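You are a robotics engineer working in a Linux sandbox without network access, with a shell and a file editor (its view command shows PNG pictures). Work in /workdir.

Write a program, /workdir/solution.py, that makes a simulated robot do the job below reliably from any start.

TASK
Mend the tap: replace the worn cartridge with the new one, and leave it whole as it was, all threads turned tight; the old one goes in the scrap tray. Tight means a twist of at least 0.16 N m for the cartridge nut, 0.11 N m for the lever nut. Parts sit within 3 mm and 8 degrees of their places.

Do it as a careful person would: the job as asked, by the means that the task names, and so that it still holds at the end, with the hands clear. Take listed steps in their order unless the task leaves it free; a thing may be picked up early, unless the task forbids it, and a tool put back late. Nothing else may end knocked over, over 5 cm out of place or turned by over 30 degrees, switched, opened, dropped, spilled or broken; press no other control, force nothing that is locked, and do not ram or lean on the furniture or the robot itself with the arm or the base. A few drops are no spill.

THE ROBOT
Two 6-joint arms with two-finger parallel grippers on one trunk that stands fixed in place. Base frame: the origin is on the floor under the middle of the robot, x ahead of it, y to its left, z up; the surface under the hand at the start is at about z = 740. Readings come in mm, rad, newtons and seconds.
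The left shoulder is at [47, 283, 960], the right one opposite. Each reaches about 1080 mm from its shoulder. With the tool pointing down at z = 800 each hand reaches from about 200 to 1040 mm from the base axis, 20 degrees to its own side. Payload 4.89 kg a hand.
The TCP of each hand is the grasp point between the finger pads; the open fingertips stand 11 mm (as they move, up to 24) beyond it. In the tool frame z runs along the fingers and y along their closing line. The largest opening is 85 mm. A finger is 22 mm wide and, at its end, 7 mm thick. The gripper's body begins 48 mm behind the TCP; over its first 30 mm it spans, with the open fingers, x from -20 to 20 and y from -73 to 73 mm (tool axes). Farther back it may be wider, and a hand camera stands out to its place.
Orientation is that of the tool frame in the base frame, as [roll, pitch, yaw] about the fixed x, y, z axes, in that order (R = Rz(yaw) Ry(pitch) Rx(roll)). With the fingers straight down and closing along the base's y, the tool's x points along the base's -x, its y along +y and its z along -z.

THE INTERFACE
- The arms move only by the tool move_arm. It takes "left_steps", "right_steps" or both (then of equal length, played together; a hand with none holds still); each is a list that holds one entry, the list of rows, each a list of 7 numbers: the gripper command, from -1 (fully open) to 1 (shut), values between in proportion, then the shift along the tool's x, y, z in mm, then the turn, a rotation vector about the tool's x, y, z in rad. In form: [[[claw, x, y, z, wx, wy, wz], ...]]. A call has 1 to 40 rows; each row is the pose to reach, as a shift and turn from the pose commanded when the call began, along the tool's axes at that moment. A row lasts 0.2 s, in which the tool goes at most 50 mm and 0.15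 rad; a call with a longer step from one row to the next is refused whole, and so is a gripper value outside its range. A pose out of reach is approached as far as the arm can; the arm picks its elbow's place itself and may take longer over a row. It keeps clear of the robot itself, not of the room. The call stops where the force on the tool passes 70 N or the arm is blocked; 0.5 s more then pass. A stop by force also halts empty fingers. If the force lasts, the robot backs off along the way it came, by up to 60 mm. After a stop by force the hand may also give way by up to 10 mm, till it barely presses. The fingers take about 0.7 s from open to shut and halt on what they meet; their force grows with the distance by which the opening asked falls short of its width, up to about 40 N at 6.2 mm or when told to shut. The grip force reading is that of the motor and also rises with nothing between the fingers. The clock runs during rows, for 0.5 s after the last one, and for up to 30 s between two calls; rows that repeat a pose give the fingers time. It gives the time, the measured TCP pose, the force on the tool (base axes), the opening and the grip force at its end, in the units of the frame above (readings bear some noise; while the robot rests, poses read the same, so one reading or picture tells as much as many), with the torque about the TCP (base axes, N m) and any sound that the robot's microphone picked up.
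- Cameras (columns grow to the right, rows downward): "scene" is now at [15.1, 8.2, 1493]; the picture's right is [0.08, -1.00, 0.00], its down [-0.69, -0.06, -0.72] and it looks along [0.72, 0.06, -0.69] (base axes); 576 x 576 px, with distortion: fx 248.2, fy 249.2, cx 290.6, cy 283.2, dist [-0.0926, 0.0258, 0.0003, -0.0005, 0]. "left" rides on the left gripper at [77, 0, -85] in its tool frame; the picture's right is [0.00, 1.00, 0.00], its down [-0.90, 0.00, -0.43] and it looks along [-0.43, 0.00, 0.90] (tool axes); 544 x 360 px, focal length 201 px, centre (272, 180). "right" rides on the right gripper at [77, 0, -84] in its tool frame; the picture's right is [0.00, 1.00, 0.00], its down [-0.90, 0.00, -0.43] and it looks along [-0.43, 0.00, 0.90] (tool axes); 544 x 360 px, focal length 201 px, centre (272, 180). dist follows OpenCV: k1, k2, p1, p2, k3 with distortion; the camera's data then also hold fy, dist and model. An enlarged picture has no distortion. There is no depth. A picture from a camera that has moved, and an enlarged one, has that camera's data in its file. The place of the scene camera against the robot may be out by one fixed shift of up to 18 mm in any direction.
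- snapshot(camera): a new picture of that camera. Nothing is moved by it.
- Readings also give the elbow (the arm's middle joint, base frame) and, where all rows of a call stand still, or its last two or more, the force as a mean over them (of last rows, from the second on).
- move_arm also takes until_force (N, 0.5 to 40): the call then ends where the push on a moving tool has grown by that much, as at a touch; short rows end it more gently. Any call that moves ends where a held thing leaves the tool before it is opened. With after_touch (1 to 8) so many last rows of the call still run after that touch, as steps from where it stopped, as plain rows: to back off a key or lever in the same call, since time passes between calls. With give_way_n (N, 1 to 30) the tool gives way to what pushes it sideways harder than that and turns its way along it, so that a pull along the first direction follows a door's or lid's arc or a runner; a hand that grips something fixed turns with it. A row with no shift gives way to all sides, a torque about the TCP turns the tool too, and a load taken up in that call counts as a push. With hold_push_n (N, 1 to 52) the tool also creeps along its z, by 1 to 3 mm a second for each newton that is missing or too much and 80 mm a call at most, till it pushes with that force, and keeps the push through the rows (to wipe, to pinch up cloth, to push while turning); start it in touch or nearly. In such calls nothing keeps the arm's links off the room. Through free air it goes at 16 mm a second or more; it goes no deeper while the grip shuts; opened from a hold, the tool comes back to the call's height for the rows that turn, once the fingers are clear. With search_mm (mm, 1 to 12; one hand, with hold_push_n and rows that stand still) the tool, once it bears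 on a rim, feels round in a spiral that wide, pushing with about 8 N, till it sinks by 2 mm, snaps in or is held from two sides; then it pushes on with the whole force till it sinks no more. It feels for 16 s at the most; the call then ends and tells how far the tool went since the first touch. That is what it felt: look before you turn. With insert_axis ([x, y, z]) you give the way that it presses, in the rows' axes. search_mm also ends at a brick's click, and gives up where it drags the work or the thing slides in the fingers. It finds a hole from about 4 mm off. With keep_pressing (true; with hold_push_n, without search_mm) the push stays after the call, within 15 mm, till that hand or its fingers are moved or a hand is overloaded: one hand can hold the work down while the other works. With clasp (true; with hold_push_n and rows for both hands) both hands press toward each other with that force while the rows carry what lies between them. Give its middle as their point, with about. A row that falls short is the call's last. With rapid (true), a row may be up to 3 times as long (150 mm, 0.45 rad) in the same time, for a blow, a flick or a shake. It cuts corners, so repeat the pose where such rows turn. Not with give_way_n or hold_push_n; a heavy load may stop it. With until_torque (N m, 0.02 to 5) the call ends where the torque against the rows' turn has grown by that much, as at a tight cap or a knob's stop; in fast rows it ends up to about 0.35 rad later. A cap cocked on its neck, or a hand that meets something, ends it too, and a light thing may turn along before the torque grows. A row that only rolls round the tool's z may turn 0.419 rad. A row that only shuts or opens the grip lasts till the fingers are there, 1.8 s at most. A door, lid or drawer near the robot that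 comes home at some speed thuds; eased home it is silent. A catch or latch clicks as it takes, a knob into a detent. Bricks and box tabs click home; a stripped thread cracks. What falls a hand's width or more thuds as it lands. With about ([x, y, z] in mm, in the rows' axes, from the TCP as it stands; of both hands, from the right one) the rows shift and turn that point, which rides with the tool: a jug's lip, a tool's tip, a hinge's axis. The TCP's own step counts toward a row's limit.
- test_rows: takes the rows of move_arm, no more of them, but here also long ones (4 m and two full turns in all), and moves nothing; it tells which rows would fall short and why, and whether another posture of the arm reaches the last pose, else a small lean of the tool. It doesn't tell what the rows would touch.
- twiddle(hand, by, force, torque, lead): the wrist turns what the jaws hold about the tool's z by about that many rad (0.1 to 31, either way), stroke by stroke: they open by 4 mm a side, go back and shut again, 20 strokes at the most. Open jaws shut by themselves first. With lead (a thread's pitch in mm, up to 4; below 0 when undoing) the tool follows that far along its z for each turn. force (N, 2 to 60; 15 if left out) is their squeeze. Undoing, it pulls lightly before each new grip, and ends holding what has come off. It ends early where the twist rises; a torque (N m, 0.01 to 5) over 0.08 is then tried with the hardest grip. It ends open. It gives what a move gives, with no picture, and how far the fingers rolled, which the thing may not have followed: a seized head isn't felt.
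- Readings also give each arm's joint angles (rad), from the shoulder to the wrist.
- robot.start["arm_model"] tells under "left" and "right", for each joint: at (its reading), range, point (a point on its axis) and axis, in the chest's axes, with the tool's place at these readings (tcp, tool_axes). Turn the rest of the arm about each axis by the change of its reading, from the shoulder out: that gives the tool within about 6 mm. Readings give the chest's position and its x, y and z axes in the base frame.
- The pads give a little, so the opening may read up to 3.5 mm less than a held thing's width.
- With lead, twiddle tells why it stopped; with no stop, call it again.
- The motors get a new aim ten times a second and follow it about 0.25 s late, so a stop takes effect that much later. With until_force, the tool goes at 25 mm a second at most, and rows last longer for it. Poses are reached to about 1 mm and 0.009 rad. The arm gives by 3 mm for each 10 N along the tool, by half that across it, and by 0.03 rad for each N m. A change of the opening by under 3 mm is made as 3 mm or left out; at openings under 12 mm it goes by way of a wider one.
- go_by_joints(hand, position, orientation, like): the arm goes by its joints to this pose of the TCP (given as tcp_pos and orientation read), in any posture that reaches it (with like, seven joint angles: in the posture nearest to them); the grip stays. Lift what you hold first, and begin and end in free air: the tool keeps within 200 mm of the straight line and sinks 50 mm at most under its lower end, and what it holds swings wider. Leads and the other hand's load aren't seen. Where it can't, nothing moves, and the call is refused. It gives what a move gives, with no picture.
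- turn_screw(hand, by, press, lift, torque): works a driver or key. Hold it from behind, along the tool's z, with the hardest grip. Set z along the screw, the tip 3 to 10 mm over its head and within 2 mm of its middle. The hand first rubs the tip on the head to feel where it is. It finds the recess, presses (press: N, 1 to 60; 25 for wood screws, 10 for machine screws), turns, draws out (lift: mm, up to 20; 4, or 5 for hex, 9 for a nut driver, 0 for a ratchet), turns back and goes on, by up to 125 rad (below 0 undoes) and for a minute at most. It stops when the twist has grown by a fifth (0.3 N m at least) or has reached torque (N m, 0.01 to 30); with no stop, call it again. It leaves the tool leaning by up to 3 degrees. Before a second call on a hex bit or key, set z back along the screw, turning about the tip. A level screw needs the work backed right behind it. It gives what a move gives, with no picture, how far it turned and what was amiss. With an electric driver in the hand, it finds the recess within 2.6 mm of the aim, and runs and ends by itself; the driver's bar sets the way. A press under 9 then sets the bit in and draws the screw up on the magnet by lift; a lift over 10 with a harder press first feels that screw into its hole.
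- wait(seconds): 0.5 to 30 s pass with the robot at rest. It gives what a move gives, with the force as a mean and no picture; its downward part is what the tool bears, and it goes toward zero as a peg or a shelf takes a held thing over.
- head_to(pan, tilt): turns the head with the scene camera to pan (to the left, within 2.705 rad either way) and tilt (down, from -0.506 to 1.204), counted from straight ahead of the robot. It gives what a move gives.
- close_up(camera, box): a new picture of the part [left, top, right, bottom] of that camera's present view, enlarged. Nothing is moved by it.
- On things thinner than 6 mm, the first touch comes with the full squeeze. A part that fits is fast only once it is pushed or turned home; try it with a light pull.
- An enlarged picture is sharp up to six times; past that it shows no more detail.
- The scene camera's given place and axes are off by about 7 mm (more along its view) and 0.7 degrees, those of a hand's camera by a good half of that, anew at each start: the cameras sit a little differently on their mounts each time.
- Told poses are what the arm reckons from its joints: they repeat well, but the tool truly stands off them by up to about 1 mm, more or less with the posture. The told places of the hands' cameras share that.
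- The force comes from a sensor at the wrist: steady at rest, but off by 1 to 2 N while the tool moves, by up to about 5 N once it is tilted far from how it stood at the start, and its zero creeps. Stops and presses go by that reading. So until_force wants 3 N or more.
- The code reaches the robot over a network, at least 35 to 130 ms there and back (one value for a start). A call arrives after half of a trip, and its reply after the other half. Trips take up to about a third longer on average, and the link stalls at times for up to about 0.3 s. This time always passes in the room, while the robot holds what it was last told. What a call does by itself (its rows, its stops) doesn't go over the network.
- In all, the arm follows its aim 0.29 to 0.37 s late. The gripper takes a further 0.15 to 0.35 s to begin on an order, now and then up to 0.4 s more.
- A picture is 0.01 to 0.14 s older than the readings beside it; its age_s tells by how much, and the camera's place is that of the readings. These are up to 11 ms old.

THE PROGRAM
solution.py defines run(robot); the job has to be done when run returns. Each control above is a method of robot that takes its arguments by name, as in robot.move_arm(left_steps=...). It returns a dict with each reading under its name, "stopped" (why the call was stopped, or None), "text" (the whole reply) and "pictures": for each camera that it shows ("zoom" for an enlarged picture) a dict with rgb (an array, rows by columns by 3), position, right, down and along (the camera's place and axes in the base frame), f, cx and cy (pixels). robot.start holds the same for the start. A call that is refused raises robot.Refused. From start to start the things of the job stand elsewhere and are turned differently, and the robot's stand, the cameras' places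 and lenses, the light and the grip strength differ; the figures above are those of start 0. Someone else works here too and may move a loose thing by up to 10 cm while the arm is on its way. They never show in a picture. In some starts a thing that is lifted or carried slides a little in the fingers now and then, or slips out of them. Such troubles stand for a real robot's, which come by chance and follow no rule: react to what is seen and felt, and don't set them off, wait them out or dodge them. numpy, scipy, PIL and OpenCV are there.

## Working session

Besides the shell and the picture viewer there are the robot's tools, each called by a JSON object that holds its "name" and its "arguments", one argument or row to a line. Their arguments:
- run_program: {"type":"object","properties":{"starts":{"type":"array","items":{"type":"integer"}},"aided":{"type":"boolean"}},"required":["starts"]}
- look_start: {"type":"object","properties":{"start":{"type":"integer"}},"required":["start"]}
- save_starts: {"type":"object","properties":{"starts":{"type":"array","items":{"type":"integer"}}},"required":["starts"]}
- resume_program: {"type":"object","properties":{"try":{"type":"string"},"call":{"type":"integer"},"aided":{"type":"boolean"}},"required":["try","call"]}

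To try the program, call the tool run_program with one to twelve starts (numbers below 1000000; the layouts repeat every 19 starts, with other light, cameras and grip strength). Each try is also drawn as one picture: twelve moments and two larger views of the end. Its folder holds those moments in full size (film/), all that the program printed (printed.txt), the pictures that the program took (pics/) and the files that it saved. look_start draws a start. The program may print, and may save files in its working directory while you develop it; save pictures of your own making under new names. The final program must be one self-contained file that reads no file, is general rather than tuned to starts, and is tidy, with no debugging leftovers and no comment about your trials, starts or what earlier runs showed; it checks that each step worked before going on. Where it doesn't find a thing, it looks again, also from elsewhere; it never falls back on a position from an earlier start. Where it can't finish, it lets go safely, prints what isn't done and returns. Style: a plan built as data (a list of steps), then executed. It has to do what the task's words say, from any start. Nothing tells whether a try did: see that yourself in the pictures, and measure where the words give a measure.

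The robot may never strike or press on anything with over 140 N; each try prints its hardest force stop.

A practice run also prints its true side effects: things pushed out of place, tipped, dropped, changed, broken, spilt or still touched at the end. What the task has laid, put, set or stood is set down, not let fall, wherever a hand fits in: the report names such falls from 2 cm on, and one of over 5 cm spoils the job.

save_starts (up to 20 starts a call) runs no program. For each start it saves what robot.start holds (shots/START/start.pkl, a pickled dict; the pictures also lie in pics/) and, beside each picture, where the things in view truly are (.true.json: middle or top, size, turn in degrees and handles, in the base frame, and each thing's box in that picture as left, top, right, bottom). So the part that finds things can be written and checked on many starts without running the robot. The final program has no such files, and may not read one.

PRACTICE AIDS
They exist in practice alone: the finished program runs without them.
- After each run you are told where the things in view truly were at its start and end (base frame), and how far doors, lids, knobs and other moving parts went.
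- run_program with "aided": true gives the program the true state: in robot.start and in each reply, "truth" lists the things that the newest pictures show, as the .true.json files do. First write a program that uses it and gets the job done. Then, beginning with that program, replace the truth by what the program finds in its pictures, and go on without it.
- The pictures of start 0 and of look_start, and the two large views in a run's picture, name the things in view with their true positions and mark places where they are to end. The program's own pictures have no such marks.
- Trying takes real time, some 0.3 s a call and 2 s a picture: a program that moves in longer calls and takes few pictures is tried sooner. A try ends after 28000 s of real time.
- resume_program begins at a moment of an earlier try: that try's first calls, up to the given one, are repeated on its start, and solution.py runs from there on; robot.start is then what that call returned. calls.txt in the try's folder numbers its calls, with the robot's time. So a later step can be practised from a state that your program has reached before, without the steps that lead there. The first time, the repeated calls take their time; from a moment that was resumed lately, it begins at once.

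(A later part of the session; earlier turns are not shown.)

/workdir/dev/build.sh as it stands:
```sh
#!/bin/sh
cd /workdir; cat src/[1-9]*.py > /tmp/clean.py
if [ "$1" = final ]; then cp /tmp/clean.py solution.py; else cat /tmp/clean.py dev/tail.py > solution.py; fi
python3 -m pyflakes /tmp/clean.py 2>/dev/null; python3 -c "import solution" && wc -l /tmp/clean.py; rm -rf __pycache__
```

```bash
cd /workdir; cat src/6_job.py
```

```text
# ---------------------------------------------------------------- the job

ROUND = np.radians(np.arange(0, 360, 15))
PITCHES = (0, 0.15, -0.15, 0.3, -0.3, 0.45, -0.45)
LOOKOUTS = ((520, 120), (560, -80), (620, 330), (400, 120))     # x and y, to the hand's own side
LEANS = (0.65, 0.65 - QUARTER)      # the pitches between which a fallen part is given a quarter turn
NUDGES = [(0, 0)] + [(r, a) for r in (0.9, 1.8) for a in np.radians([0, 180, 90, 270, 45, 225, 135, 315])]


class Job:
    def __init__(self, robot):
        self.hand, self.spare = Hand(robot, "left"), Hand(robot, "right")
        self.bench = Bench()
        self.part = None        # what the hand holds
        self.held = None        # its pose in the tool's frame
        self.width = None       # how wide it is between the pads
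        self.gripped = None     # how the camera saw it there when it was taken

    # -- getting about

    def clearance(self, tool, columns, opening=None):
        """The least gap between the hand at a pose, with what it holds, and the things round it."""
        balls = self.hand.balls(tool, self.hand.width if opening is None else opening)
        over_table = min(z - radius for _, _, z, radius in balls if radius > 22) - self.bench.level
        if self.part is not None:
            pose = tool @ self.held
            for points, radius in self.part.columns:
                middles = pose(points) + radius * UP * (1 - pose.quarters % 2)
                balls = np.r_[balls, np.c_[middles, np.full(len(middles), 1.3 * radius)]]
        return min(self.bench.clearance(balls, columns), over_table)

    def travel(self, end):
        """Go to a pose, rising only as far as the things on the way demand."""
        hand, start, columns = self.hand, self.hand.aim, self.bench.columns()
        margin = min(20, self.clearance(start, columns) - 1, self.clearance(end, columns) - 1)
        for height in np.arange(min(start.pos[2], end.pos[2]), self.bench.level + 520, 15):
            over = [tool.raised(max(height - tool.pos[2], 0)) for tool in (start, end)]
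            if all(self.clearance(tool, columns) >= margin for tool in hand.line(*over, 15)):
                break
        else:
            over = [start, end]
        for tool in (*over, end):
            if np.abs(tool.pos - hand.aim.pos).max() > 2 or tool is end:
                hand.move(tool)

    def best(self, tools, yaw, opening, but=None, headroom=0):
        """Of some poses the best: within reach, clear of things, upright, and near a yaw."""
        hand, columns = self.hand, self.bench.columns(but)

        def merit(tool):
            gap = self.clearance(tool, columns, opening)
            ease = min(gap, 14) + min(hand.spare_reach(tool), 40) / 5 - 2 * abs(wrap(tool.yaw - yaw))
            return gap > 2, -round(abs(hand.angles(tool)[1]) / 0.15), ease

        tools = [tool for tool in tools if hand.can_take(tool.raised(headroom))]
        if not tools:
            raise Trouble("a place is out of the arm's reach")
        return max(tools, key=merit)

    def look_over(self, place, yaw=0.0):
        """Bring the camera to where it has a good view of a place."""
        tools = [stance(place, a, pitch) @ upright([0, 0, -225]) for a in ROUND[::2] for pitch in PITCHES]
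        self.travel(self.best(tools, yaw, self.hand.width))

    def look_out(self, x, y):
        """Go high over the table and take a wide view of it."""
        outward = np.sign(self.hand.base[1])
        self.travel(stance([x, outward * y, self.bench.level + 510], 0, 0.2))
        return self.hand.look()

    # -- finding things

    def find_tap(self):
        hand, bench = self.hand, self.bench
        self.spare.move(stance([380, 560 * np.sign(self.spare.base[1]), bench.level + 410]))
        for x, y in LOOKOUTS:
            view = self.look_out(x, y)
            hand.gain = hand.gain * TABLE_RGB / np.median(view.rgb[40:200, 120:420], axis=(0, 1))
            view = hand.look()
            grid = level_grid([700, 0, bench.level + BOARD_HEIGHT], 700, 4)
            trays = find_oblongs(view, "red", grid, TRAY_SIZE)
            bench.tray = trays[0].raised(-BOARD_HEIGHT) if trays else bench.tray
            for board in find_oblongs(view, "wood", grid, BOARD_SIZE):
                hand.move(stance(board.pos + [-60, 0, 324]))
                dots = find_dots(hand.look(board.pos + LEVER.seat * UP, 90), bench.level + LEVER.seat)
                if dots:
                    bench.tap = dots[2].raised(-LEVER.seat)
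                    bench.note(view)
                    return
        raise Trouble("the tap was not found")

    def measure_tap(self):
        """Calibrate the camera on the tap, and find the tap's axis, height and the way its lever points."""
        hand, bench = self.hand, self.bench
        views, poses, wide = [], [], []
        for height, swing in ((340, 0.3), (300, 1.9), (225, 2.4), (225, 0.8), (225, -0.8), (225, -2.4), (300, -1.3)):
            hand.move(stance(bench.tap.pos + height * UP, hand.bearing(bench.tap.pos) + swing))
            views.append(hand.look(bench.seat(LEVER)([-10, 0, 25]), 55))
            poses.append(hand.pose)
            wide += [hand.look()] if height >= 300 else []
        bias = hand.match_camera(views, poses)
        for view in views + wide:
            view.told.pos -= bias
        lever = calibrate(views, bench.top)[1]
        hand.open_to(0)
        hand.move(stance(np.r_[lever.pos[:2], bench.top + fingertip(0) + 25], hand.bearing(lever.pos)))
        if not hand.feel(bench.top + fingertip(0) - 20):
            raise Trouble("the top of the tap was not felt")
        top = hand.pose.pos[2] - fingertip(0)
        hand.shift(20, 10)
        hand.open_to(FULL_OPENING)
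        hand.error, lever = calibrate(views, top)
        bench.tap = lever.raised(-LEVER.seat)
        bench.level = bench.tap.pos[2]
        for view in wide:
            view.correct(hand.error)
            bench.note(view)

    def find_tray(self):
        hand, bench = self.hand, self.bench

        def see(centre, half):
            grid = level_grid(np.r_[centre[:2], bench.level + TRAY_HEIGHT - 6], half, 4)
            trays = find_oblongs(hand.look(), "red", grid, TRAY_SIZE)
            return upright(np.r_[trays[0].pos[:2], bench.level], trays[0].yaw) if trays else None

        for lookout in (None, *LOOKOUTS):
            if lookout:
                self.look_out(*lookout)
                bench.tray = see(np.array([700, 0]), 700)
            if bench.tray is not None:
                self.look_over(bench.tray.pos + (60 * UP if self.part else 0), hand.bearing(bench.tray.pos))
                bench.tray = see(bench.tray.pos, 240)
            if bench.tray is not None:
                return
        raise Trouble("the scrap tray was not found")

    def guesses(self, part):
        """Places where a part may be: where it was last, then wherever it seems to be from high up."""
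        bench = self.bench
        last = bench.loose[part].pos if part in bench.loose else bench.tap.pos
        if part in bench.loose:
            yield last
        tiles = level_grid([700, 0, bench.level], 480, 240).reshape(-1, 3)
        tiles = tiles[(tiles[:, 0] > 300) & (tiles[:, 0] < 1100)]
        for lookout in LOOKOUTS:
            self.look_out(*lookout)
            seen = [pose.pos for tile in tiles for pose in spot(part, self.hand.look(tile, 170), tile, 130)]
            yield from sorted(seen, key=lambda place: np.linalg.norm(place - last))[:3]

    def find(self, part):
        hand, bench = self.hand, self.bench
        last_yaw = bench.loose[part].yaw if part in bench.loose else 0.0
        for place in self.guesses(part):
            self.look_over(place)
            for guess in spot(part, hand.look(place, 150), place, 130):
                view = hand.look(guess(part.middle), part.span)
                floor = bench.floor(guess.pos)
                guess = (spot(part, view, floor, 18) or [upright(floor, guess.yaw)])[0]
                pose, share = fit_standing(part, view, guess)
                if share > 0.45:
                    bench.loose[part] = pose if part.period else upright(pose.pos, last_yaw)
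                    return
        raise Trouble(f"the {part.name} was not found")

    # -- taking and leaving parts

    def grasps(self, part, pose, pitches=PITCHES):
        """The poses in which the tool can grip a part."""
        yaws = pose.yaw + np.arange(0, 2 * np.pi - 0.1, min(part.period, np.pi)) if part.period else ROUND
        pad = Pose(np.array([0, 0, 8 - fingertip(part.width)]), np.eye(3))
        return [stance(pose.pos + (part.tips + 8 + 11 * abs(pitch)) * UP, yaw, pitch) @ pad
                for yaw in yaws for pitch in pitches]

    def fallen_grasps(self, part, pose, pitches):
        """The poses in which the tool can grip a fallen part by its waist, leaning towards its top."""
        waist = pose(part.waist * UP)
        height = waist[2] - self.bench.floor(waist)[2]
        tools = []
        for pitch in pitches:
            depth = min(5, (height - 1 - 11 * abs(np.sin(pitch))) / np.cos(pitch))
            tools += [stance(waist, yaw, pitch) @ upright([0, 0, depth - fingertip(2 * part.radius)])
                      for yaw in (ROUND if pose.quarters == 2 else (pose.yaw, pose.yaw + np.pi))]
        return [tool for tool in tools if pose.quarters == 2 or tool.rot[:, 2] @ pose.rot[:, 2] < 0.1]

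    def holds(self):
        return -3 < self.hand.width - self.width < 2

    def reach_round(self, part, tool):
        """Lower the open fingers round a part."""
        hand = self.hand
        if hand.feel(tool.pos[2], 6, 4) and hand.pose.pos[2] > tool.pos[2] + 4:
            hand.shift(part.height, 10)
            raise Trouble(f"the fingers did not get round the {part.name}")

    def grip(self, part, width=None):
        self.width = width or part.width
        self.hand.open_to(0)
        if not self.holds():
            self.hand.open_to(self.width + 20)
            self.hand.shift(part.height + 10, 10)
            raise Trouble(f"the grip on the {part.name} failed")

    def take(self, part, held):
        """Note that the hand holds a part."""
        self.part, self.held = part, held
        self.bench.loose.pop(part, None)
        if part in self.bench.fitted:
            self.bench.fitted.remove(part)

    def see_held(self, held):
        """Where the held part is seen in the tool's frame, how well it is seen, and how far it seems from a pose."""
        part, tool = self.part, self.hand.pose
        view = self.hand.look((tool @ held)(part.middle), part.span)
        seen, share = fit_held(part, view, held)
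        return seen, share, apparent_shift(part, view, tool @ held, tool @ seen)

    def turn_over(self, part):
        """Give a fallen part a quarter turn towards upright; if the hand has no room for that, move it into the open."""
        hand, bench, pose = self.hand, self.bench, self.bench.loose[part]
        opening, columns = 2 * part.radius + 22, bench.columns(but=part)
        leaning = [tool for tool in self.fallen_grasps(part, pose, LEANS)
                   if hand.can_take(tool.raised(60), 30) and self.clearance(tool, columns, opening) > 3]
        tool = self.best(leaning or self.fallen_grasps(part, pose, PITCHES), hand.bearing(pose.pos), opening, part, 60)
        hand.open_to(opening)
        self.travel(tool.raised(2 * part.radius + 15))
        self.reach_round(part, tool)
        self.grip(part, 2 * part.radius)
        if pose.quarters == 2:
            pose = part.resting(bench.floor(pose.pos), tool.yaw, 2)
        self.take(part, hand.pose.inverse() @ pose)
        self.lift(30)
        self.lay_aside(pose.quarters - bool(leaning))

    def pick_up(self, part):
        hand, bench = self.hand, self.bench
        hand.open_to(FULL_OPENING)
        self.find(part)
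        opening, above = part.width + 22, part.height - part.tips + 15
        tool = self.best(self.grasps(part, bench.loose[part]), 0.0, opening, part, 110)
        self.travel(tool.raised(above + 10))
        near = hand.look(bench.loose[part](part.middle), part.span)
        pose, share = fit_standing(part, near, bench.loose[part])
        if share < 0.45:
            raise Trouble(f"the {part.name} is no longer where it was seen")
        tool = min(self.grasps(part, pose), key=lambda other: np.abs(other.rot - tool.rot).sum())
        hand.open_to(opening)
        hand.move(tool.raised(above), 10)
        self.reach_round(part, tool)
        self.grip(part)
        held = hand.pose.inverse() @ pose
        held.pos[1] = 0
        self.take(part, held)
        self.gripped = self.see_held(held)
        self.lift(20)

    def lift(self, rise, step=8.0):
        if self.hand.shift(rise, step) or not self.holds():
            raise Trouble(f"the {self.part.name} slipped out of the fingers")

    def placings(self, place, yaws=ROUND, quarters=0):
        """The poses of the tool in which the held part rests at a place."""
        tools = [self.part.resting(place, yaw, tipped) @ self.held.inverse()
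                 for yaw in yaws for tipped in {quarters, -quarters}]
        return [tool for tool in tools if min(LEANS) - 0.1 < self.hand.angles(tool)[1] < max(LEANS) + 0.1]

    def over_tap(self):
        return np.linalg.norm(((self.hand.pose @ self.held).pos - self.bench.tap.pos)[:2]) < 10

    def let_go(self):
        """Open the fingers, take them up off the part, and note where it stays."""
        bench, part, pose = self.bench, self.part, self.hand.pose @ self.held
        if self.over_tap():
            bench.fitted.append(part)
        else:
            bench.leave(part, pose)
        self.part = None
        self.hand.open_to(self.width + 18)
        self.hand.shift(part.height - part.tips + 15, 10)

    def set_down(self, tool):
        """Stand the held part where it is with the tool at a pose."""
        hand, part = self.hand, self.part
        self.travel(tool.raised(40))
        touched = hand.feel(tool.pos[2] + 10, 5, 5) or hand.feel(tool.pos[2] - 12)
        if not self.holds():
            raise Trouble(f"the {part.name} slipped out of the fingers")
        if touched and hand.pose.pos[2] > tool.pos[2] + 4:
            hand.feel(tool.pos[2], 15)
        if not touched or hand.pose.pos[2] > tool.pos[2] + 22:
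            hand.shift(30, 10)
            raise Trouble(f"the {part.name} did not come to stand where it should")
        self.let_go()

    def lay_aside(self, quarters=0):
        """Put the held part on a free place within easy reach, upright or tipped by some quarter turns."""
        hand, bench, part = self.hand, self.bench, self.part
        columns = bench.columns()
        for place in bench.free_places(part):
            if (not 110 < hand.spare_reach(stance(place + 225 * UP, hand.bearing(place))) < 420
                    or self.clearance(stance(place + 20 * UP), columns, FULL_OPENING) < 25):
                continue
            tools = [tool for tool in self.placings(place, [bench.tap.yaw] if part is LEVER else ROUND, quarters)
                     if hand.can_take(tool.raised(40), 40) and self.clearance(tool, columns, self.width + 18) > 20]
            if quarters == 1:       # its top towards the arm, ready for the next turn
                tools = [tool for tool in tools if (tool @ self.held).rot[:, 2] @ heading(hand.bearing(place)) < -0.4]
            if tools:
                return self.set_down(self.best(tools, hand.pose.yaw, self.width + 18))
        raise Trouble(f"there is no room for the {part.name}")

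    # -- taking the tap apart

    def grip_on_tap(self, part, tool):
        hand, bench = self.hand, self.bench
        self.travel(stance(np.r_[tool.pos[:2], bench.top + 40], *hand.angles(tool)))
        hand.open_to(part.width + 14)
        hand.move(tool.raised(part.height - part.tips + 8), 10)
        try:
            self.reach_round(part, tool)
            self.grip(part)
        except Trouble:
            if part in bench.loose:     # it fell over the tap, but not back on to it
                bench.fitted.remove(part)
            raise
        self.take(part, hand.pose.inverse() @ bench.seat(part))

    def wound(self, part, sense):
        """The grasp of a nut on the tap that leaves the wrist a full stroke in one sense."""
        tool = self.grasps(part, self.bench.seat(part), [0])[0]
        return stance(tool.pos, self.hand.bearing(tool.pos) - sense * WRIST_SWING)

    def grip_again(self, part, sense):
        self.hand.open_to(part.width + 12)
        self.hand.spin(-sense * self.hand.room_to_spin(-sense))
        self.grip(part)

    def unscrew(self, part):
        hand = self.hand
        self.grip_on_tap(part, self.wound(part, 1))
        for _ in range(12):
            hand.spin(hand.room_to_spin(1), part.lead)
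            load = hand.force[2]
            hand.shift(2.5)
            if load - hand.force[2] < 2.5:
                return
            hand.shift(-2.5)
            self.grip_again(part, 1)
        raise Trouble(f"the {part.name} does not come off its thread")

    def pull_off(self, part):
        hand, bench = self.hand, self.bench
        seat = bench.seat(part)
        tools = self.grasps(part, seat, [0])
        if part is WORN:        # leaning, the hand reaches further towards the tray
            place = bench.tray.pos + 110 * UP
            pitch = next((pitch for pitch in PITCHES if pitch >= 0
                          and hand.can_take(stance(place, hand.bearing(place), pitch), 25)), max(PITCHES))
            tools = self.grasps(part, seat, [pitch])
        self.grip_on_tap(part, self.best(tools, bench.tap.yaw, part.width + 14))
        self.lift(20, 2)

    def take_off(self, part):
        """End with a part of the tap in the hand, wherever it is now."""
        if part in self.bench.fitted:
            self.unscrew(part) if part.lead else self.pull_off(part)
            self.lift(self.bench.top + 15 - (self.hand.pose @ self.held).pos[2], 5)
        elif self.part is not part:
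            self.pick_up(part)

    def remove(self, part):
        self.take_off(part)
        self.lay_aside()

    def scrap(self, part):
        hand, bench = self.hand, self.bench
        self.take_off(part)
        self.find_tray()
        floor = bench.tray.pos + TRAY_FLOOR * UP
        self.set_down(self.best(self.placings(floor), hand.bearing(floor), part.width + 18, headroom=60))

    # -- putting it together

    def bring(self, part):
        """Carry a part, held squarely, to just above the tap; returns the tool's pose at its seat."""
        hand, bench = self.hand, self.bench
        seat = bench.seat(part)
        for _ in range(6):
            if self.part is not part:
                self.pick_up(part)
            if abs(hand.angles(hand.pose)[1]) < 0.05:
                if part.lead:
                    yaws = [self.wound(part, -1).yaw - (hand.pose.yaw - (hand.pose @ self.held).yaw)]
                else:
                    yaws = seat.yaw + np.arange(0, 2 * np.pi - 0.1, part.period or np.pi / 2)
                tool = self.best(self.placings(seat.pos, yaws), (seat @ self.held.inverse()).yaw, part.width)
                self.travel(tool.raised(bench.top + 12 - seat.pos[2]))
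                _, share, shift = self.see_held(self.gripped[0])
                if shift < 0.7 and share > 0.7 * self.gripped[1]:
                    return tool
            self.lay_aside()
        raise Trouble(f"the {part.name} keeps sliding in the fingers")

    def lower(self, part, tool):
        """Lower the held part on to the tap, feeling for the way in."""
        hand = self.hand
        rise = hand.pose.pos[2] - tool.pos[2]
        for k, (radius, angle) in enumerate(NUDGES):
            swivel = 0.05 * (0, 1, -1)[k % 3] if part is LEVER else 0
            hand.move(stance(tool.pos + radius * heading(angle) + rise * UP, tool.yaw + swivel))
            hand.feel(tool.pos[2] - 6)
            rise = hand.pose.pos[2] - tool.pos[2]
            if not self.holds():
                raise Trouble(f"the {part.name} slipped out of the fingers")
            if rise < part.entry + 2.2:
                return
            hand.shift(3)
            rise += 3
        self.lift(self.bench.top + 15 - (hand.pose @ self.held).pos[2], 5)
        self.lay_aside()
        raise Trouble(f"the {part.name} does not go on")

    def press(self, z, force):
        """Push down with a force, towards a height; tells whether the hand got there."""
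        hand = self.hand
        load = hand.force[2]
        hand.feel(z - 12, min(force, 20), 1.5)
        while hand.force[2] - load < force and hand.aim.pos[2] > z - 30:
            hand.shift(-3)
        there = hand.pose.pos[2] < z + 2
        hand.shift(0.9 * (hand.pose.pos[2] - hand.aim.pos[2]))
        return there

    def press_home(self, part, tool):
        """Push the held part to its seat.  The smooth dome would slide between the pads: it is pressed from above."""
        hand = self.hand
        if part is DOME:
            self.let_go()
            hand.open_to(DOME_SHOULDER)
            tool = tool.raised(part.height - part.tips + fingertip(DOME_SHOULDER) - fingertip(part.width))
        if not self.press(tool.pos[2], part.push):
            raise Trouble(f"the {part.name} does not go home")

    def screw_on(self, part):
        hand = self.hand
        hand.shift(-1)
        for _ in range(14):
            if hand.spin(-hand.room_to_spin(-1), part.lead, 0.145, until_torque=0.35 * part.twist) and self.tighten(part):
                return
            self.grip_again(part, -1)
        raise Trouble(f"the {part.name} does not get tight")

    def tighten(self, part):
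        """Turn a nut on in small steps, for as long as it resists; tells whether it got tight."""
        hand = self.hand
        hand.open_to(part.width + 12)
        if hand.room_to_spin(-1) < 1.5:
            hand.spin(1.5)
        zero, most = hand.twist, 0.0
        self.grip(part)
        for step in range(60):
            hand.spin(-0.022)
            most = max(most, hand.twist - zero)
            if most > part.twist or (step > 12 and most < 0.3 * part.twist):
                break
        return most > part.twist

    def fit(self, part):
        if part in self.bench.fitted:       # an attempt has failed and left it there
            self.remove(part)
        tool = self.bring(part)
        self.lower(part, tool)
        if part.lead:
            self.screw_on(part)
        else:
            self.press_home(part, tool)
        if self.part:
            self.let_go()
        else:
            self.hand.shift(45, 10)

    def withdraw(self):
        if self.part is not None:
            self.lay_aside()
        self.hand.open_to(FULL_OPENING)
        self.look_out(*LOOKOUTS[0])

    def take_stock(self):
        """After trouble: find out whether the hand still holds its part, and free the hand if it is caught."""
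        hand, bench, part = self.hand, self.bench, self.part
        if part is None:
            return
        hand.open_to(hand.opening)
        pose = hand.pose @ self.held
        if not self.holds():
            self.let_go()
            bench.leave(part, pose)
        elif part.lead and self.over_tap() and pose.pos[2] < bench.seat(part).pos[2] + part.entry + 4:
            self.let_go()


PLAN = [
    ("find the tap", Job.find_tap),
    ("measure the tap", Job.measure_tap),
    ("find the new cartridge", Job.find, NEW),
    ("find the scrap tray", Job.find_tray),
    ("unscrew the lever nut", Job.remove, LEVER_NUT),
    ("lift off the lever", Job.remove, LEVER),
    ("pull off the dome cover", Job.remove, DOME),
    ("unscrew the cartridge nut", Job.remove, CARTRIDGE_NUT),
    ("put the worn cartridge in the scrap tray", Job.scrap, WORN),
    ("push in the new cartridge", Job.fit, NEW),
    ("screw the cartridge nut tight", Job.fit, CARTRIDGE_NUT),
    ("press on the dome cover", Job.fit, DOME),
    ("put on the lever", Job.fit, LEVER),
    ("screw the lever nut tight", Job.fit, LEVER_NUT),
    ("take the hand away", Job.withdraw),
]


def run(robot):
    job = Job(robot)
    for number, (words, action, *arguments) in enumerate(PLAN):
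        for _ in range(4):
            try:
                action(job, *arguments)
                break
            except Trouble as trouble:
                print(f"{words}: {trouble}")
                job.take_stock()
        else:
            print("Not done:", "; ".join(step[0] for step in PLAN[number:]))
            return
    print("The tap is mended.")
```

```bash
cd /workdir; cat dev/tail.py; echo ------; cat dev/exp_drop.py; echo ------; cat dev/exp_flip.py; echo -----; cat dev/v_lib.py; cat dev/x.sh; cat dev/sum.py; ls runs | tail -30; df -h . | tail -1; nproc
```

```text
# ======== dev recorder ========
import pickle, time, functools, traceback
np.set_printoptions(precision=2, suppress=True, linewidth=200)
_LOG = open('log.txt', 'w'); _S = dict(t=0, n=0, truth={}, depth=0, job=None, pic=0)
NAMES = {'lever': 'mixer lever', 'cartridge nut': 'cartridge nut'}
def log(*a):
    print(f"[{_S['n']:4d} {_S['t']:6.1f}]" + ' ' * _S['depth'], *a, file=_LOG, flush=True)
def fmt(x):
    if isinstance(x, Part): return x.name
    if isinstance(x, Pose): return f"P({x.pos} y{np.degrees(x.yaw):.1f} t{np.degrees(np.arccos(min(1,abs(x.rot[2,2])))):.1f})"
    if isinstance(x, View): return f"V{getattr(x,'num','')}"
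    if isinstance(x, (list, tuple)): return '[' + ','.join(fmt(y) for y in x[:4]) + ']'
    if isinstance(x, (float, np.floating)): return f"{x:.2f}"
    if isinstance(x, (Job, Hand, Bench)): return ''
    return str(x)[:60]
def tr(part):
    for k, t in _S['truth'].items():
        if k == NAMES.get(part.name, part.name):
            return f"TRUE@{t['t']:.0f} c{t.get('centre')} z{t.get('foot_top_z')} y{t.get('yaw')} tilt{t.get('tilt')}"
    return ''
class Rec:
    def __init__(s, robot): s._r = robot; s.start = robot.start; s.Refused = robot.Refused
    def __getattr__(s, name):
        f = getattr(s._r, name)
        def call(**k):
            r = f(**k); _S['n'] += 1; _S['t'] = r.get('t', _S['t'])
            for t in (r.get('truth') or []) if name in ('snapshot', 'close_up') else []:
                old = _S['truth'].get(t['name']); job = _S['job']; _S['truth'][t['name']] = dict(t, t=_S['t'])
                if 'centre' not in t: continue
                if job and job.part and NAMES.get(job.part.name, job.part.name) == t['name']:
                    e = job.hand.pose @ job.held; log('HELD', t['name'], 'true-believed', np.array(t['centre']) - e(job.part.middle * [1.18, 1, 1]), 'tilt', t['tilt'], 'dyaw', round(np.degrees(wrap(np.radians(t['yaw'] + 90) - e.yaw, job.part.period or 1e-9)), 1))
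                elif job:
                    part = next((p for p in job.bench.loose if NAMES.get(p.name, p.name) == t['name']), None)
                    if part is not None:
                        d = np.array(t['centre']) - job.bench.loose[part](part.middle * [1.18, 1, 1])
                        if np.linalg.norm(d) > 6 and (old is None or old['centre'] != t['centre']): log('MOVED', t['name'], d, 'tilt', t['tilt'], 'yaw', t['yaw'], 'tcp', job.hand.pose.pos)
            _S['last'] = r
            if name == 'move_arm':
                side = 'left' if 'left_steps' in k else 'right'; rows = k[side + '_steps'][0]
                extra = [x[:150] for x in r['text'].split('\n') if 'heard' in x]
                log('.', len(rows), np.array(rows[-1]), {a: round(b, 2) for a, b in k.items() if 'steps' not in a} or '', '->', r[side + '_tcp_pos'], 'F', r[side + '_force'], 'T', r[side + '_torque'][2], 'w', r[side + '_grip_width'], 'q', r[side + '_joint angles'][6], str(r['stopped'] or '')[:150], extra or '')
            return r
        return call
def traced(f, name, quiet=False):
    @functools.wraps(f)
    def g(*a, **k):
        if not quiet: log('>', name, *[fmt(x) for x in a])
        _S['depth'] += 1
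        try: r = f(*a, **k)
        except Trouble as e:
            log('! TROUBLE', name, e); raise
        finally: _S['depth'] -= 1
        part = next((x for x in a if isinstance(x, Part)), None)
        if r is not None: log('<', name, *([fmt(x) for x in a[:3]] if quiet else []), '=', fmt(r), tr(part) if part else '')
        return r
    return g
_look = Hand.look
def look(self, point=None, half=None):
    v = _look(self, point, half); pics = _S['last']['pictures']; p = pics.get('zoom') or pics[self.side]
    v.num = _S['n']; job = _S['job']
    pickle.dump(dict(p, gain=self.gain, bias=self.bias, error=self.error, mount=(self.mount.pos, self.mount.rot), truth=_S['last'].get('truth'), point=point,
                     level=job.bench.level, part=job.part and job.part.name, held=job.part and (job.held.pos, job.held.rot)), open(f'v{v.num:04d}.pkl', 'wb'))
    return v
Hand.look = look
for _n in [n for n, f in vars(Job).items() if callable(f) and not n.startswith('_') and n not in ('clearance', 'holds', 'grasps', 'placings', 'guesses', 'wound', 'best', 'over_tap')]:
    setattr(Job, _n, traced(getattr(Job, _n), _n))
for _n in ('spot', 'fit_standing', 'fit_held', 'calibrate'):
    globals()[_n] = traced(globals()[_n], _n, True)
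PLAN = [(w, getattr(Job, f.__name__), *a) for w, f, *a in PLAN]
_feel = Hand.feel
def feel(self, z, force=4.0, step=2.0):
    if step == 5 and _S['job'].part: _S['job'].see_held(_S['job'].held)
    return _feel(self, z, force, step)
Hand.feel = feel
_init = Job.__init__
def init(self, robot): _init(self, robot); _S['job'] = self
Job.__init__ = init
_run = run
def run(robot):
    try: _run(Rec(robot))
    except Exception:
        log(traceback.format_exc()); print(traceback.format_exc()[-600:])
    print('t', _S['t'], 'calls', _S['n'])
------

def drop(job, part):
    hand, bench = job.hand, job.bench
    rng = np.random.default_rng(int(hand.robot.start['left_tcp_pos'][0] * 10) + len(part.name) * 7 + int(part.seat))
    tilted = int(hand.robot.start['left_tcp_pos'][1] * 10) % 3 > 0
    job.take_off(part)
    place = next(p for p in bench.free_places(part) if 150 < hand.spare_reach(stance(p + 225 * UP, hand.bearing(p))) < 420 and p[0] > 480)
    z = max(hand.pose.pos[2], 950)
    hand.move(stance(np.r_[hand.pose.pos[:2], z], *hand.angles(hand.pose)))
    if tilted:
        yaw = hand.bearing(place) + rng.choice([-1, 1]) * rng.uniform(1.2, 2.0)
        job.travel(stance(np.r_[place[:2], z + 60], yaw))
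        hand.move(stance(np.r_[place[:2], z + 60], yaw, rng.uniform(1.2, 1.9) * -1))
        hand.move(stance(np.r_[place[:2], z - 40], *hand.angles(hand.aim)))
        hand.open_to(part.width + 20)
        hand.move(stance(np.r_[place[:2], z + 60], *hand.angles(hand.aim)))
        hand.move(stance(np.r_[place[:2], z + 60], yaw))
    else:
        path = hand.line(hand.aim, stance(np.r_[place[:2], z], *hand.angles(hand.aim)))
        k = rng.integers(0, len(path))
        hand.move(path[k - 1]) if False else None
        rows = [[1 if i < k - 2 else 1 - 2 * (part.width + 20) / 85, *np.r_[(m := hand.aim.inverse() @ p).pos, turn_vector(m.rot)].tolist()] for i, p in enumerate(path + path[-1:] * 2)]
        hand.read(hand.robot.move_arm(left_steps=[rows])); hand.aim = hand.pose
    job.part = None; hand.open_to(85); hand.robot.wait(seconds=3)
    name = NAMES.get(part.name, part.name); _S['truth'].pop(name, None)
    job.look_over(place); hand.look()
    if name not in _S['truth']: job.look_out(520, 120)
    t = _S['truth'].get(name)
    print(part.name, 'tilted' if tilted else 'level', t and (np.round(np.array(t['centre'][:2]) - place[:2]).tolist(), t['foot_top_z'], t['tilt']))
    if t and t['centre'][2] > 700:
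        place = np.r_[t['centre'][:2], bench.level]; bench.loose[part] = upright(place)
        try:
            job.look_over(place); a = hand.look(place, 150); b = hand.look(np.array(t['centre'], float), part.span + 15)
            log('SAMPLE', part.name, '|', a.num, b.num, t['tilt'])
        except Trouble: pass
PLAN = PLAN[:4] + [("drop", drop, p) for p in (LEVER_NUT, LEVER, DOME, CARTRIDGE_NUT, WORN, NEW)]
------

def sample(job, part):
    hand, bench = job.hand, job.bench
    pose = bench.loose[part]; mid = pose(part.height / 2 * UP); place = bench.floor(mid)
    hand.open_to(85); job.look_over(place); a = hand.look(place, 150); b = hand.look(mid, part.span + 8)
    t = _S['truth'][NAMES.get(part.name, part.name)]; d = np.array(t['centre']) - mid
    log('SAMPLE', part.name, '|', a.num, b.num, t['tilt'], round(pose.yaw if pose.rot[:, 2] @ heading(pose.yaw) >= 0 else pose.yaw + np.pi, 3))
    print(part.name[:11], pose.quarters, t['tilt'], np.round(d[:2]), end='; ')
    bench.loose[part] = Pose(pose.pos + [d[0], d[1], 0], pose.rot)
    return abs(t['tilt'] - 90 * pose.quarters) < 20
def tip(job, part):
    hand, bench = job.hand, job.bench; pose = bench.loose[part]; q = pose.quarters
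    waist = pose(part.waist * UP); h = waist[2] - bench.level; pitch = 0.65
    depth = min(5, (h - 1 - 11 * abs(np.sin(pitch))) / np.cos(pitch)); opening = 2 * part.radius + 22; columns = bench.columns(part)
    tools = [stance(waist, yaw, pitch) @ upright([0, 0, depth - fingertip(2 * part.radius)]) for yaw in (ROUND if q == 0 else (pose.yaw, pose.yaw + np.pi))]
    if q == 1: tools = [t for t in tools if t.rot[:, 2] @ pose.rot[:, 2] > 0]
    tool = job.best(tools, hand.bearing(waist), opening, part, 60)
    hand.open_to(opening); job.travel(tool.raised(part.height + 15)); job.reach_round(part, tool); job.grip(part, 2 * part.radius)
    job.take(part, hand.pose.inverse() @ (pose if q else upright(pose.pos, tool.yaw))); job.lift(30)
    columns = bench.columns()
    for place in bench.free_places(part):
        tools = [t for t in job.placings(place, ROUND, q + 1) if hand.can_take(t.raised(40), 60) and job.clearance(t, columns, 70) > 25 and (q or (t @ job.held).rot[:, 2] @ heading(hand.bearing(place)) > 0.4)]
        if tools and 130 < hand.spare_reach(stance(place + 225 * UP)) < 420: return job.set_down(job.best(tools, hand.bearing(place), 60))
def flip(job, part):
    job.take_off(part); job.lay_aside(); sample(job, part)
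    tip(job, part)
    if not sample(job, part): return print()
    if part.height < 50:
        tip(job, part)
        if not sample(job, part): return print()
    while job.bench.loose[part].quarters:
        job.turn_over(part)
        if not sample(job, part): break
    print()
PLAN = PLAN[:4] + [("a", flip, LEVER_NUT), PLAN[5]] + [("a", flip, p) for p in (DOME, CARTRIDGE_NUT, WORN, NEW)]
-----
import pickle,glob,json,sys,re
np.set_printoptions(precision=2,suppress=True,linewidth=180)
PARTS={p.name:p for p in (LEVER_NUT,LEVER,DOME,CARTRIDGE_NUT,WORN,NEW)}
def V(run,n):
    d=run if '/' in run else glob.glob(f'/workdir/runs/{run}')[0]
    p=pickle.load(open(f'{d}/v{n:04d}.pkl','rb')); v=View(p,p['gain'],p.get('bias',np.zeros(3)),Pose(*p['mount']),p['error']); v.p=p; v.name=f'{run}:{n}'; return v
def image(v,part=None,pose=None,z=1,crop=True):
    im=np.clip(v.p['rgb']*v.p['gain'],0,255).astype(np.uint8)[:,:,::-1].copy()
    im=cv2.resize(im,None,fx=z,fy=z,interpolation=cv2.INTER_CUBIC)
    if part is not None:
        pts,_=outline(part,pose.inverse()(v.camera.pos))
        for u in (v.project(pose(pts))+0.5)*z-0.5: cv2.circle(im,tuple(np.round(u*16).astype(int)),12,(255,0,255),-1,cv2.LINE_AA,4)
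    if crop: w=im.shape[1]; h=im.shape[0]; im=im[:,(w-h)//2-int(20*z):(w+h)//2+int(20*z)].copy()
    cv2.putText(im,v.name,(4,12),0,0.4,(0,255,255),1); return im
def montage(ims,cols,out='pics/m1.png'):
    ims=list(ims); h=max(i.shape[0] for i in ims); w=max(i.shape[1] for i in ims)
    ims=[cv2.copyMakeBorder(i,0,h-i.shape[0],0,w-i.shape[1],0) for i in ims]
    while len(ims)%cols: ims.append(ims[0]*0)
    cv2.imwrite('/workdir/'+out,np.vstack([np.hstack(ims[i:i+cols]) for i in range(0,len(ims),cols)]))
#!/bin/sh
cd /workdir; cat src/[1-9]*.py dev/v_lib.py - > /tmp/t.py; python3 /tmp/t.py
import sys,glob,re
run=sys.argv[1]; pat=sys.argv[2] if len(sys.argv)>2 else r'MOVED|TROUBLE|Traceback|Error|leaves|left the|thud|crack'; N=int(sys.argv[3]) if len(sys.argv)>3 else 8
for d in sorted(glob.glob(f'/workdir/runs/{run}_start*'),key=lambda s:int(s.split('start')[1])):
    out=[];last=None
    for l in open(d+'/log.txt'):
        if re.search(pat,l):
            l=re.sub(r' +',' ',l.strip()); l=re.sub(r'\. \d+ \[.*?\] .*?->','->',l); l=re.sub(r'TRUE@\d+','T',l)
            key=l.split(']')[0]+('T' if 'TROUBLE' in l else l)
            if key!=last: out.append(l[:int(sys.argv[4]) if len(sys.argv)>4 else 170])
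            last=key
    if out: print('==',d.split('/')[-1],len(out)); print('\n'.join(out[:N]))
019_start5
019_start7
019_start8
019_start9
020_start13
020_start3
021_start12
021_start14
021_start15
021_start16
021_start17
021_start18
021_start19
021_start21
021_start25
021_start26
021_start30
021_start7
022_start38
022_start40
022_start42
022_start45
022_start46
022_start47
022_start48
022_start52
022_start54
023_start38
023_start42
023_start46
/dev/vda        252G  7.6G   74G  10% /
2
```

```bash
cd /workdir; dev/build.sh final; rm -f runs/023_start38/v{0[6-9],[1-9]}*.pkl runs/023_start38/v[1-9]????.pkl; du -sh runs/023_start38; ls runs/023_start38 | head -3; ls runs/023_start38 | tail -5
```

```text
1257 /tmp/clean.py
887M	runs/023_start38
calls.txt
film
film.png
v0571.pkl
v0580.pkl
v0588.pkl
v0589.pkl
v0598.pkl
```

{"name": "run_program", "arguments": {
  "starts": [100,101,102,103]
}}

```text
start 100: the program ran to its end; ended at 804 s after 429 calls; force stops 0; side effects: none; picture: runs/024_start100/film.png
truly, at the start (base frame, mm): new cartridge middle [523.0, -99.0, 778.0], turned -71.0 degrees; mixer lever middle [664.0, 50.0, 898.0], turned -90.0 degrees; dome cover middle [700.0, 50.0, 870.0], turned -90.0 degrees; lever nut middle [700.0, 50.0, 916.0], turned -90.0 degrees; scrap top [710.0, -230.0, 744.0], turned -90.0 degrees; scrap tray middle [710.0, -230.0, 754.0], turned -90.0 degrees
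truly, at the end (base frame, mm): new cartridge middle [700.0, 50.0, 880.0], turned -90.0 degrees; mixer lever middle [665.0, 51.0, 898.0], turned -92.0 degrees; dome cover middle [700.0, 50.0, 870.0], turned -90.0 degrees; lever nut middle [700.0, 50.0, 916.0], turned 102.0 degrees; worn cartridge middle [712.0, -231.0, 782.0], turned -135.0 degrees; scrap top [710.0, -230.0, 744.0], turned -90.0 degrees
The tap is mended.

start 101: the program ran to its end; ended at 762 s after 389 calls; force stops 0; side effects: none; picture: runs/024_start101/film.png
truly, at the start (base frame, mm): new cartridge middle [577.0, -135.0, 778.0], turned -43.0 degrees; mixer lever middle [664.0, 50.0, 898.0], turned -90.0 degrees; dome cover middle [700.0, 50.0, 870.0], turned -90.0 degrees; lever nut middle [700.0, 50.0, 916.0], turned -90.0 degrees; scrap top [744.0, -117.0, 744.0], turned -170.0 degrees
truly, at the end (base frame, mm): new cartridge middle [700.0, 50.0, 880.0], turned 0.0 degrees; mixer lever middle [665.0, 50.0, 898.0], turned -91.0 degrees; dome cover middle [700.0, 50.0, 870.0], turned -90.0 degrees; lever nut middle [700.0, 50.0, 916.0], turned -165.0 degrees; worn cartridge middle [743.0, -117.0, 782.0], turned -120.0 degrees; scrap top [744.0, -117.0, 744.0], turned -170.0 degrees
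The tap is mended.

start 102: the program ran to its end; ended at 392 s after 331 calls; force stops 0; side effects: none; picture: runs/024_start102/film.png
truly, at the start (base frame, mm): new cartridge middle [817.0, -22.0, 778.0], turned 78.0 degrees; mixer lever middle [714.0, 150.0, 898.0], turned -90.0 degrees; dome cover middle [750.0, 150.0, 870.0], turned -90.0 degrees; lever nut middle [750.0, 150.0, 916.0], turned -90.0 degrees; scrap top [651.0, -95.0, 744.0], turned -73.0 degrees; scrap tray middle [651.0, -95.0, 754.0], turned -73.0 degrees
truly, at the end (base frame, mm): new cartridge middle [817.0, -22.0, 778.0], turned 78.0 degrees; mixer lever middle [568.0, 316.0, 751.0], turned -109.0 degrees; cartridge nut middle [501.0, 247.0, 748.0], turned -153.0 degrees; dome cover middle [561.0, 50.0, 754.0], turned -91.0 degrees; lever nut middle [720.0, 340.0, 747.0], turned 42.0 degrees; worn cartridge middle [750.0, 150.0, 880.0], turned -90.0 degrees; scrap top [651.0, -95.0, 744.0], turned -73.0 degrees; scrap tray middle [651.0, -95.0, 754.0], turned -73.0 degrees
unscrew the cartridge nut: the hand was stopped on its way
unscrew the cartridge nut: the cartridge nut is no longer where it was seen
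unscrew the cartridge nut: the cartridge nut is no longer where it was seen
unscrew the cartridge nut: the cartridge nut is no longer where it was seen
Not done: unscrew the cartridge nut; put the worn cartridge in the scrap tray; push in the new cartridge; screw the cartridge nut tight; press on the dome cover; put on the lever; screw the lever nut tight; take the hand away

start 103: the program ran to its end; ended at 719 s after 388 calls; force stops 0; side effects: none; picture: runs/024_start103/film.png
truly, at the start (base frame, mm): new cartridge middle [507.0, 7.0, 778.0], turned 53.0 degrees; mixer lever middle [614.0, 200.0, 898.0], turned -90.0 degrees; dome cover middle [650.0, 200.0, 870.0], turned -90.0 degrees; lever nut middle [650.0, 200.0, 916.0], turned -90.0 degrees; scrap top [660.0, -80.0, 744.0], turned -90.0 degrees; scrap tray middle [660.0, -80.0, 754.0], turned -90.0 degrees
truly, at the end (base frame, mm): new cartridge middle [650.0, 199.0, 880.0], turned 89.0 degrees; mixer lever middle [615.0, 200.0, 898.0], turned -90.0 degrees; dome cover middle [650.0, 200.0, 870.0], turned -90.0 degrees; lever nut middle [650.0, 200.0, 916.0], turned 169.0 degrees; worn cartridge middle [660.0, -80.0, 782.0], turned -120.0 degrees; scrap top [660.0, -80.0, 744.0], turned -90.0 degrees
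The tap is mended.
```

```bash
cd /workdir; ls runs/024_start102 runs/024_start102/pics | head -30; grep -n -i "stop\|left the\|thud\|heard" runs/024_start102/calls.txt | cut -c1-260 | tail -30; wc -l runs/024_start102/calls.txt
```

```text
runs/024_start102:
calls.txt
film
film.png
pics
printed.txt
solution.py

runs/024_start102/pics:
000_left.json
000_left.png
000_right.json
000_right.png
000_scene.json
000_scene.png
005_left.json
005_left.png
006_left.json
006_left.png
008_zoom.json
008_zoom.png
011_zoom.json
011_zoom.png
012_left.json
012_left.png
014_zoom.json
014_zoom.png
015_left.json
015_left.png
018_zoom.json
331 runs/024_start102/calls.txt
```

View /workdir/runs/024_start102/film.png

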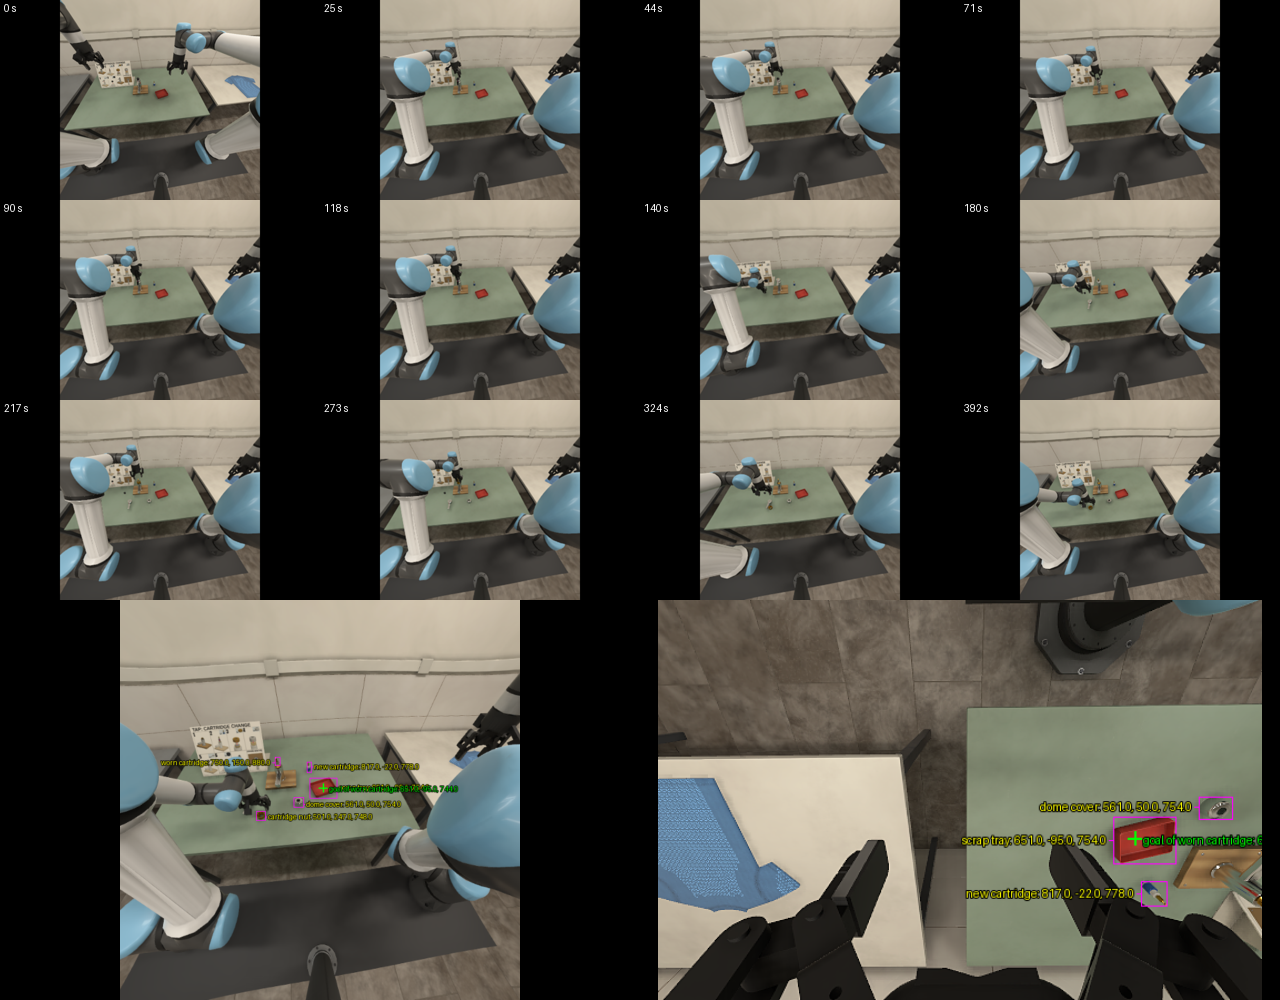

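```bash
cd /workdir; ls runs/024_start102/pics/*.png | tail -22 | xargs -n1 basename | tr '\n' ' '; sed -n '285,331p' runs/024_start102/calls.txt | cut -c1-150; python3 - <<'E'
import cv2,glob,numpy as np
fs=sorted(glob.glob('/workdir/runs/024_start102/pics/*zoom.png'))[-9:]
ims=[cv2.putText(cv2.resize(cv2.imread(f),(420,278)),f[-12:],(4,14),0,.5,(0,255,255)) for f in fs]
cv2.imwrite('/workdir/pics/m1.png',np.vstack([np.hstack(ims[i:i+3]) for i in (0,3,6)]))
E
```

```text
341_zoom.png 342_zoom.png 343_zoom.png 344_zoom.png 345_zoom.png 346_zoom.png 347_zoom.png 348_zoom.png 349_zoom.png 350_zoom.png 351_zoom.png 352_zoom.png 353_zoom.png 354_zoom.png 355_zoom.png 359_zoom.png 360_zoom.png 361_zoom.png 362_zoom.png 365_zoom.png 366_zoom.png 369_zoom.png 285 359.9 s close_up
286 360.1 s close_up
287 364.1 s move_arm
288 365.2 s move_arm
289 365.3 s close_up
290 365.5 s close_up
291 367.7 s move_arm
292 368.8 s move_arm
293 368.8 s close_up
294 369.9 s move_arm
295 372.1 s move_arm
296 373.2 s move_arm
297 373.2 s close_up
298 373.4 s close_up
299 373.5 s close_up
300 373.6 s close_up
301 376.8 s move_arm
302 377.9 s move_arm
303 377.9 s snapshot
304 378.0 s close_up
305 378.2 s close_up
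306 378.4 s close_up
307 378.7 s close_up
308 379.0 s close_up
309 379.2 s close_up
310 379.4 s close_up
311 379.5 s close_up
312 379.7 s close_up
313 379.9 s close_up
314 380.1 s close_up
315 380.3 s close_up
316 380.5 s close_up
317 380.7 s close_up
318 380.9 s close_up
319 384.2 s move_arm
320 385.3 s move_arm
321 385.3 s close_up
322 385.5 s close_up
323 385.6 s close_up
324 386.0 s close_up
325 387.4 s move_arm
326 388.4 s move_arm
327 388.5 s close_up
328 388.7 s close_up
329 390.9 s move_arm
330 392.0 s move_arm
331 392.1 s close_up
```

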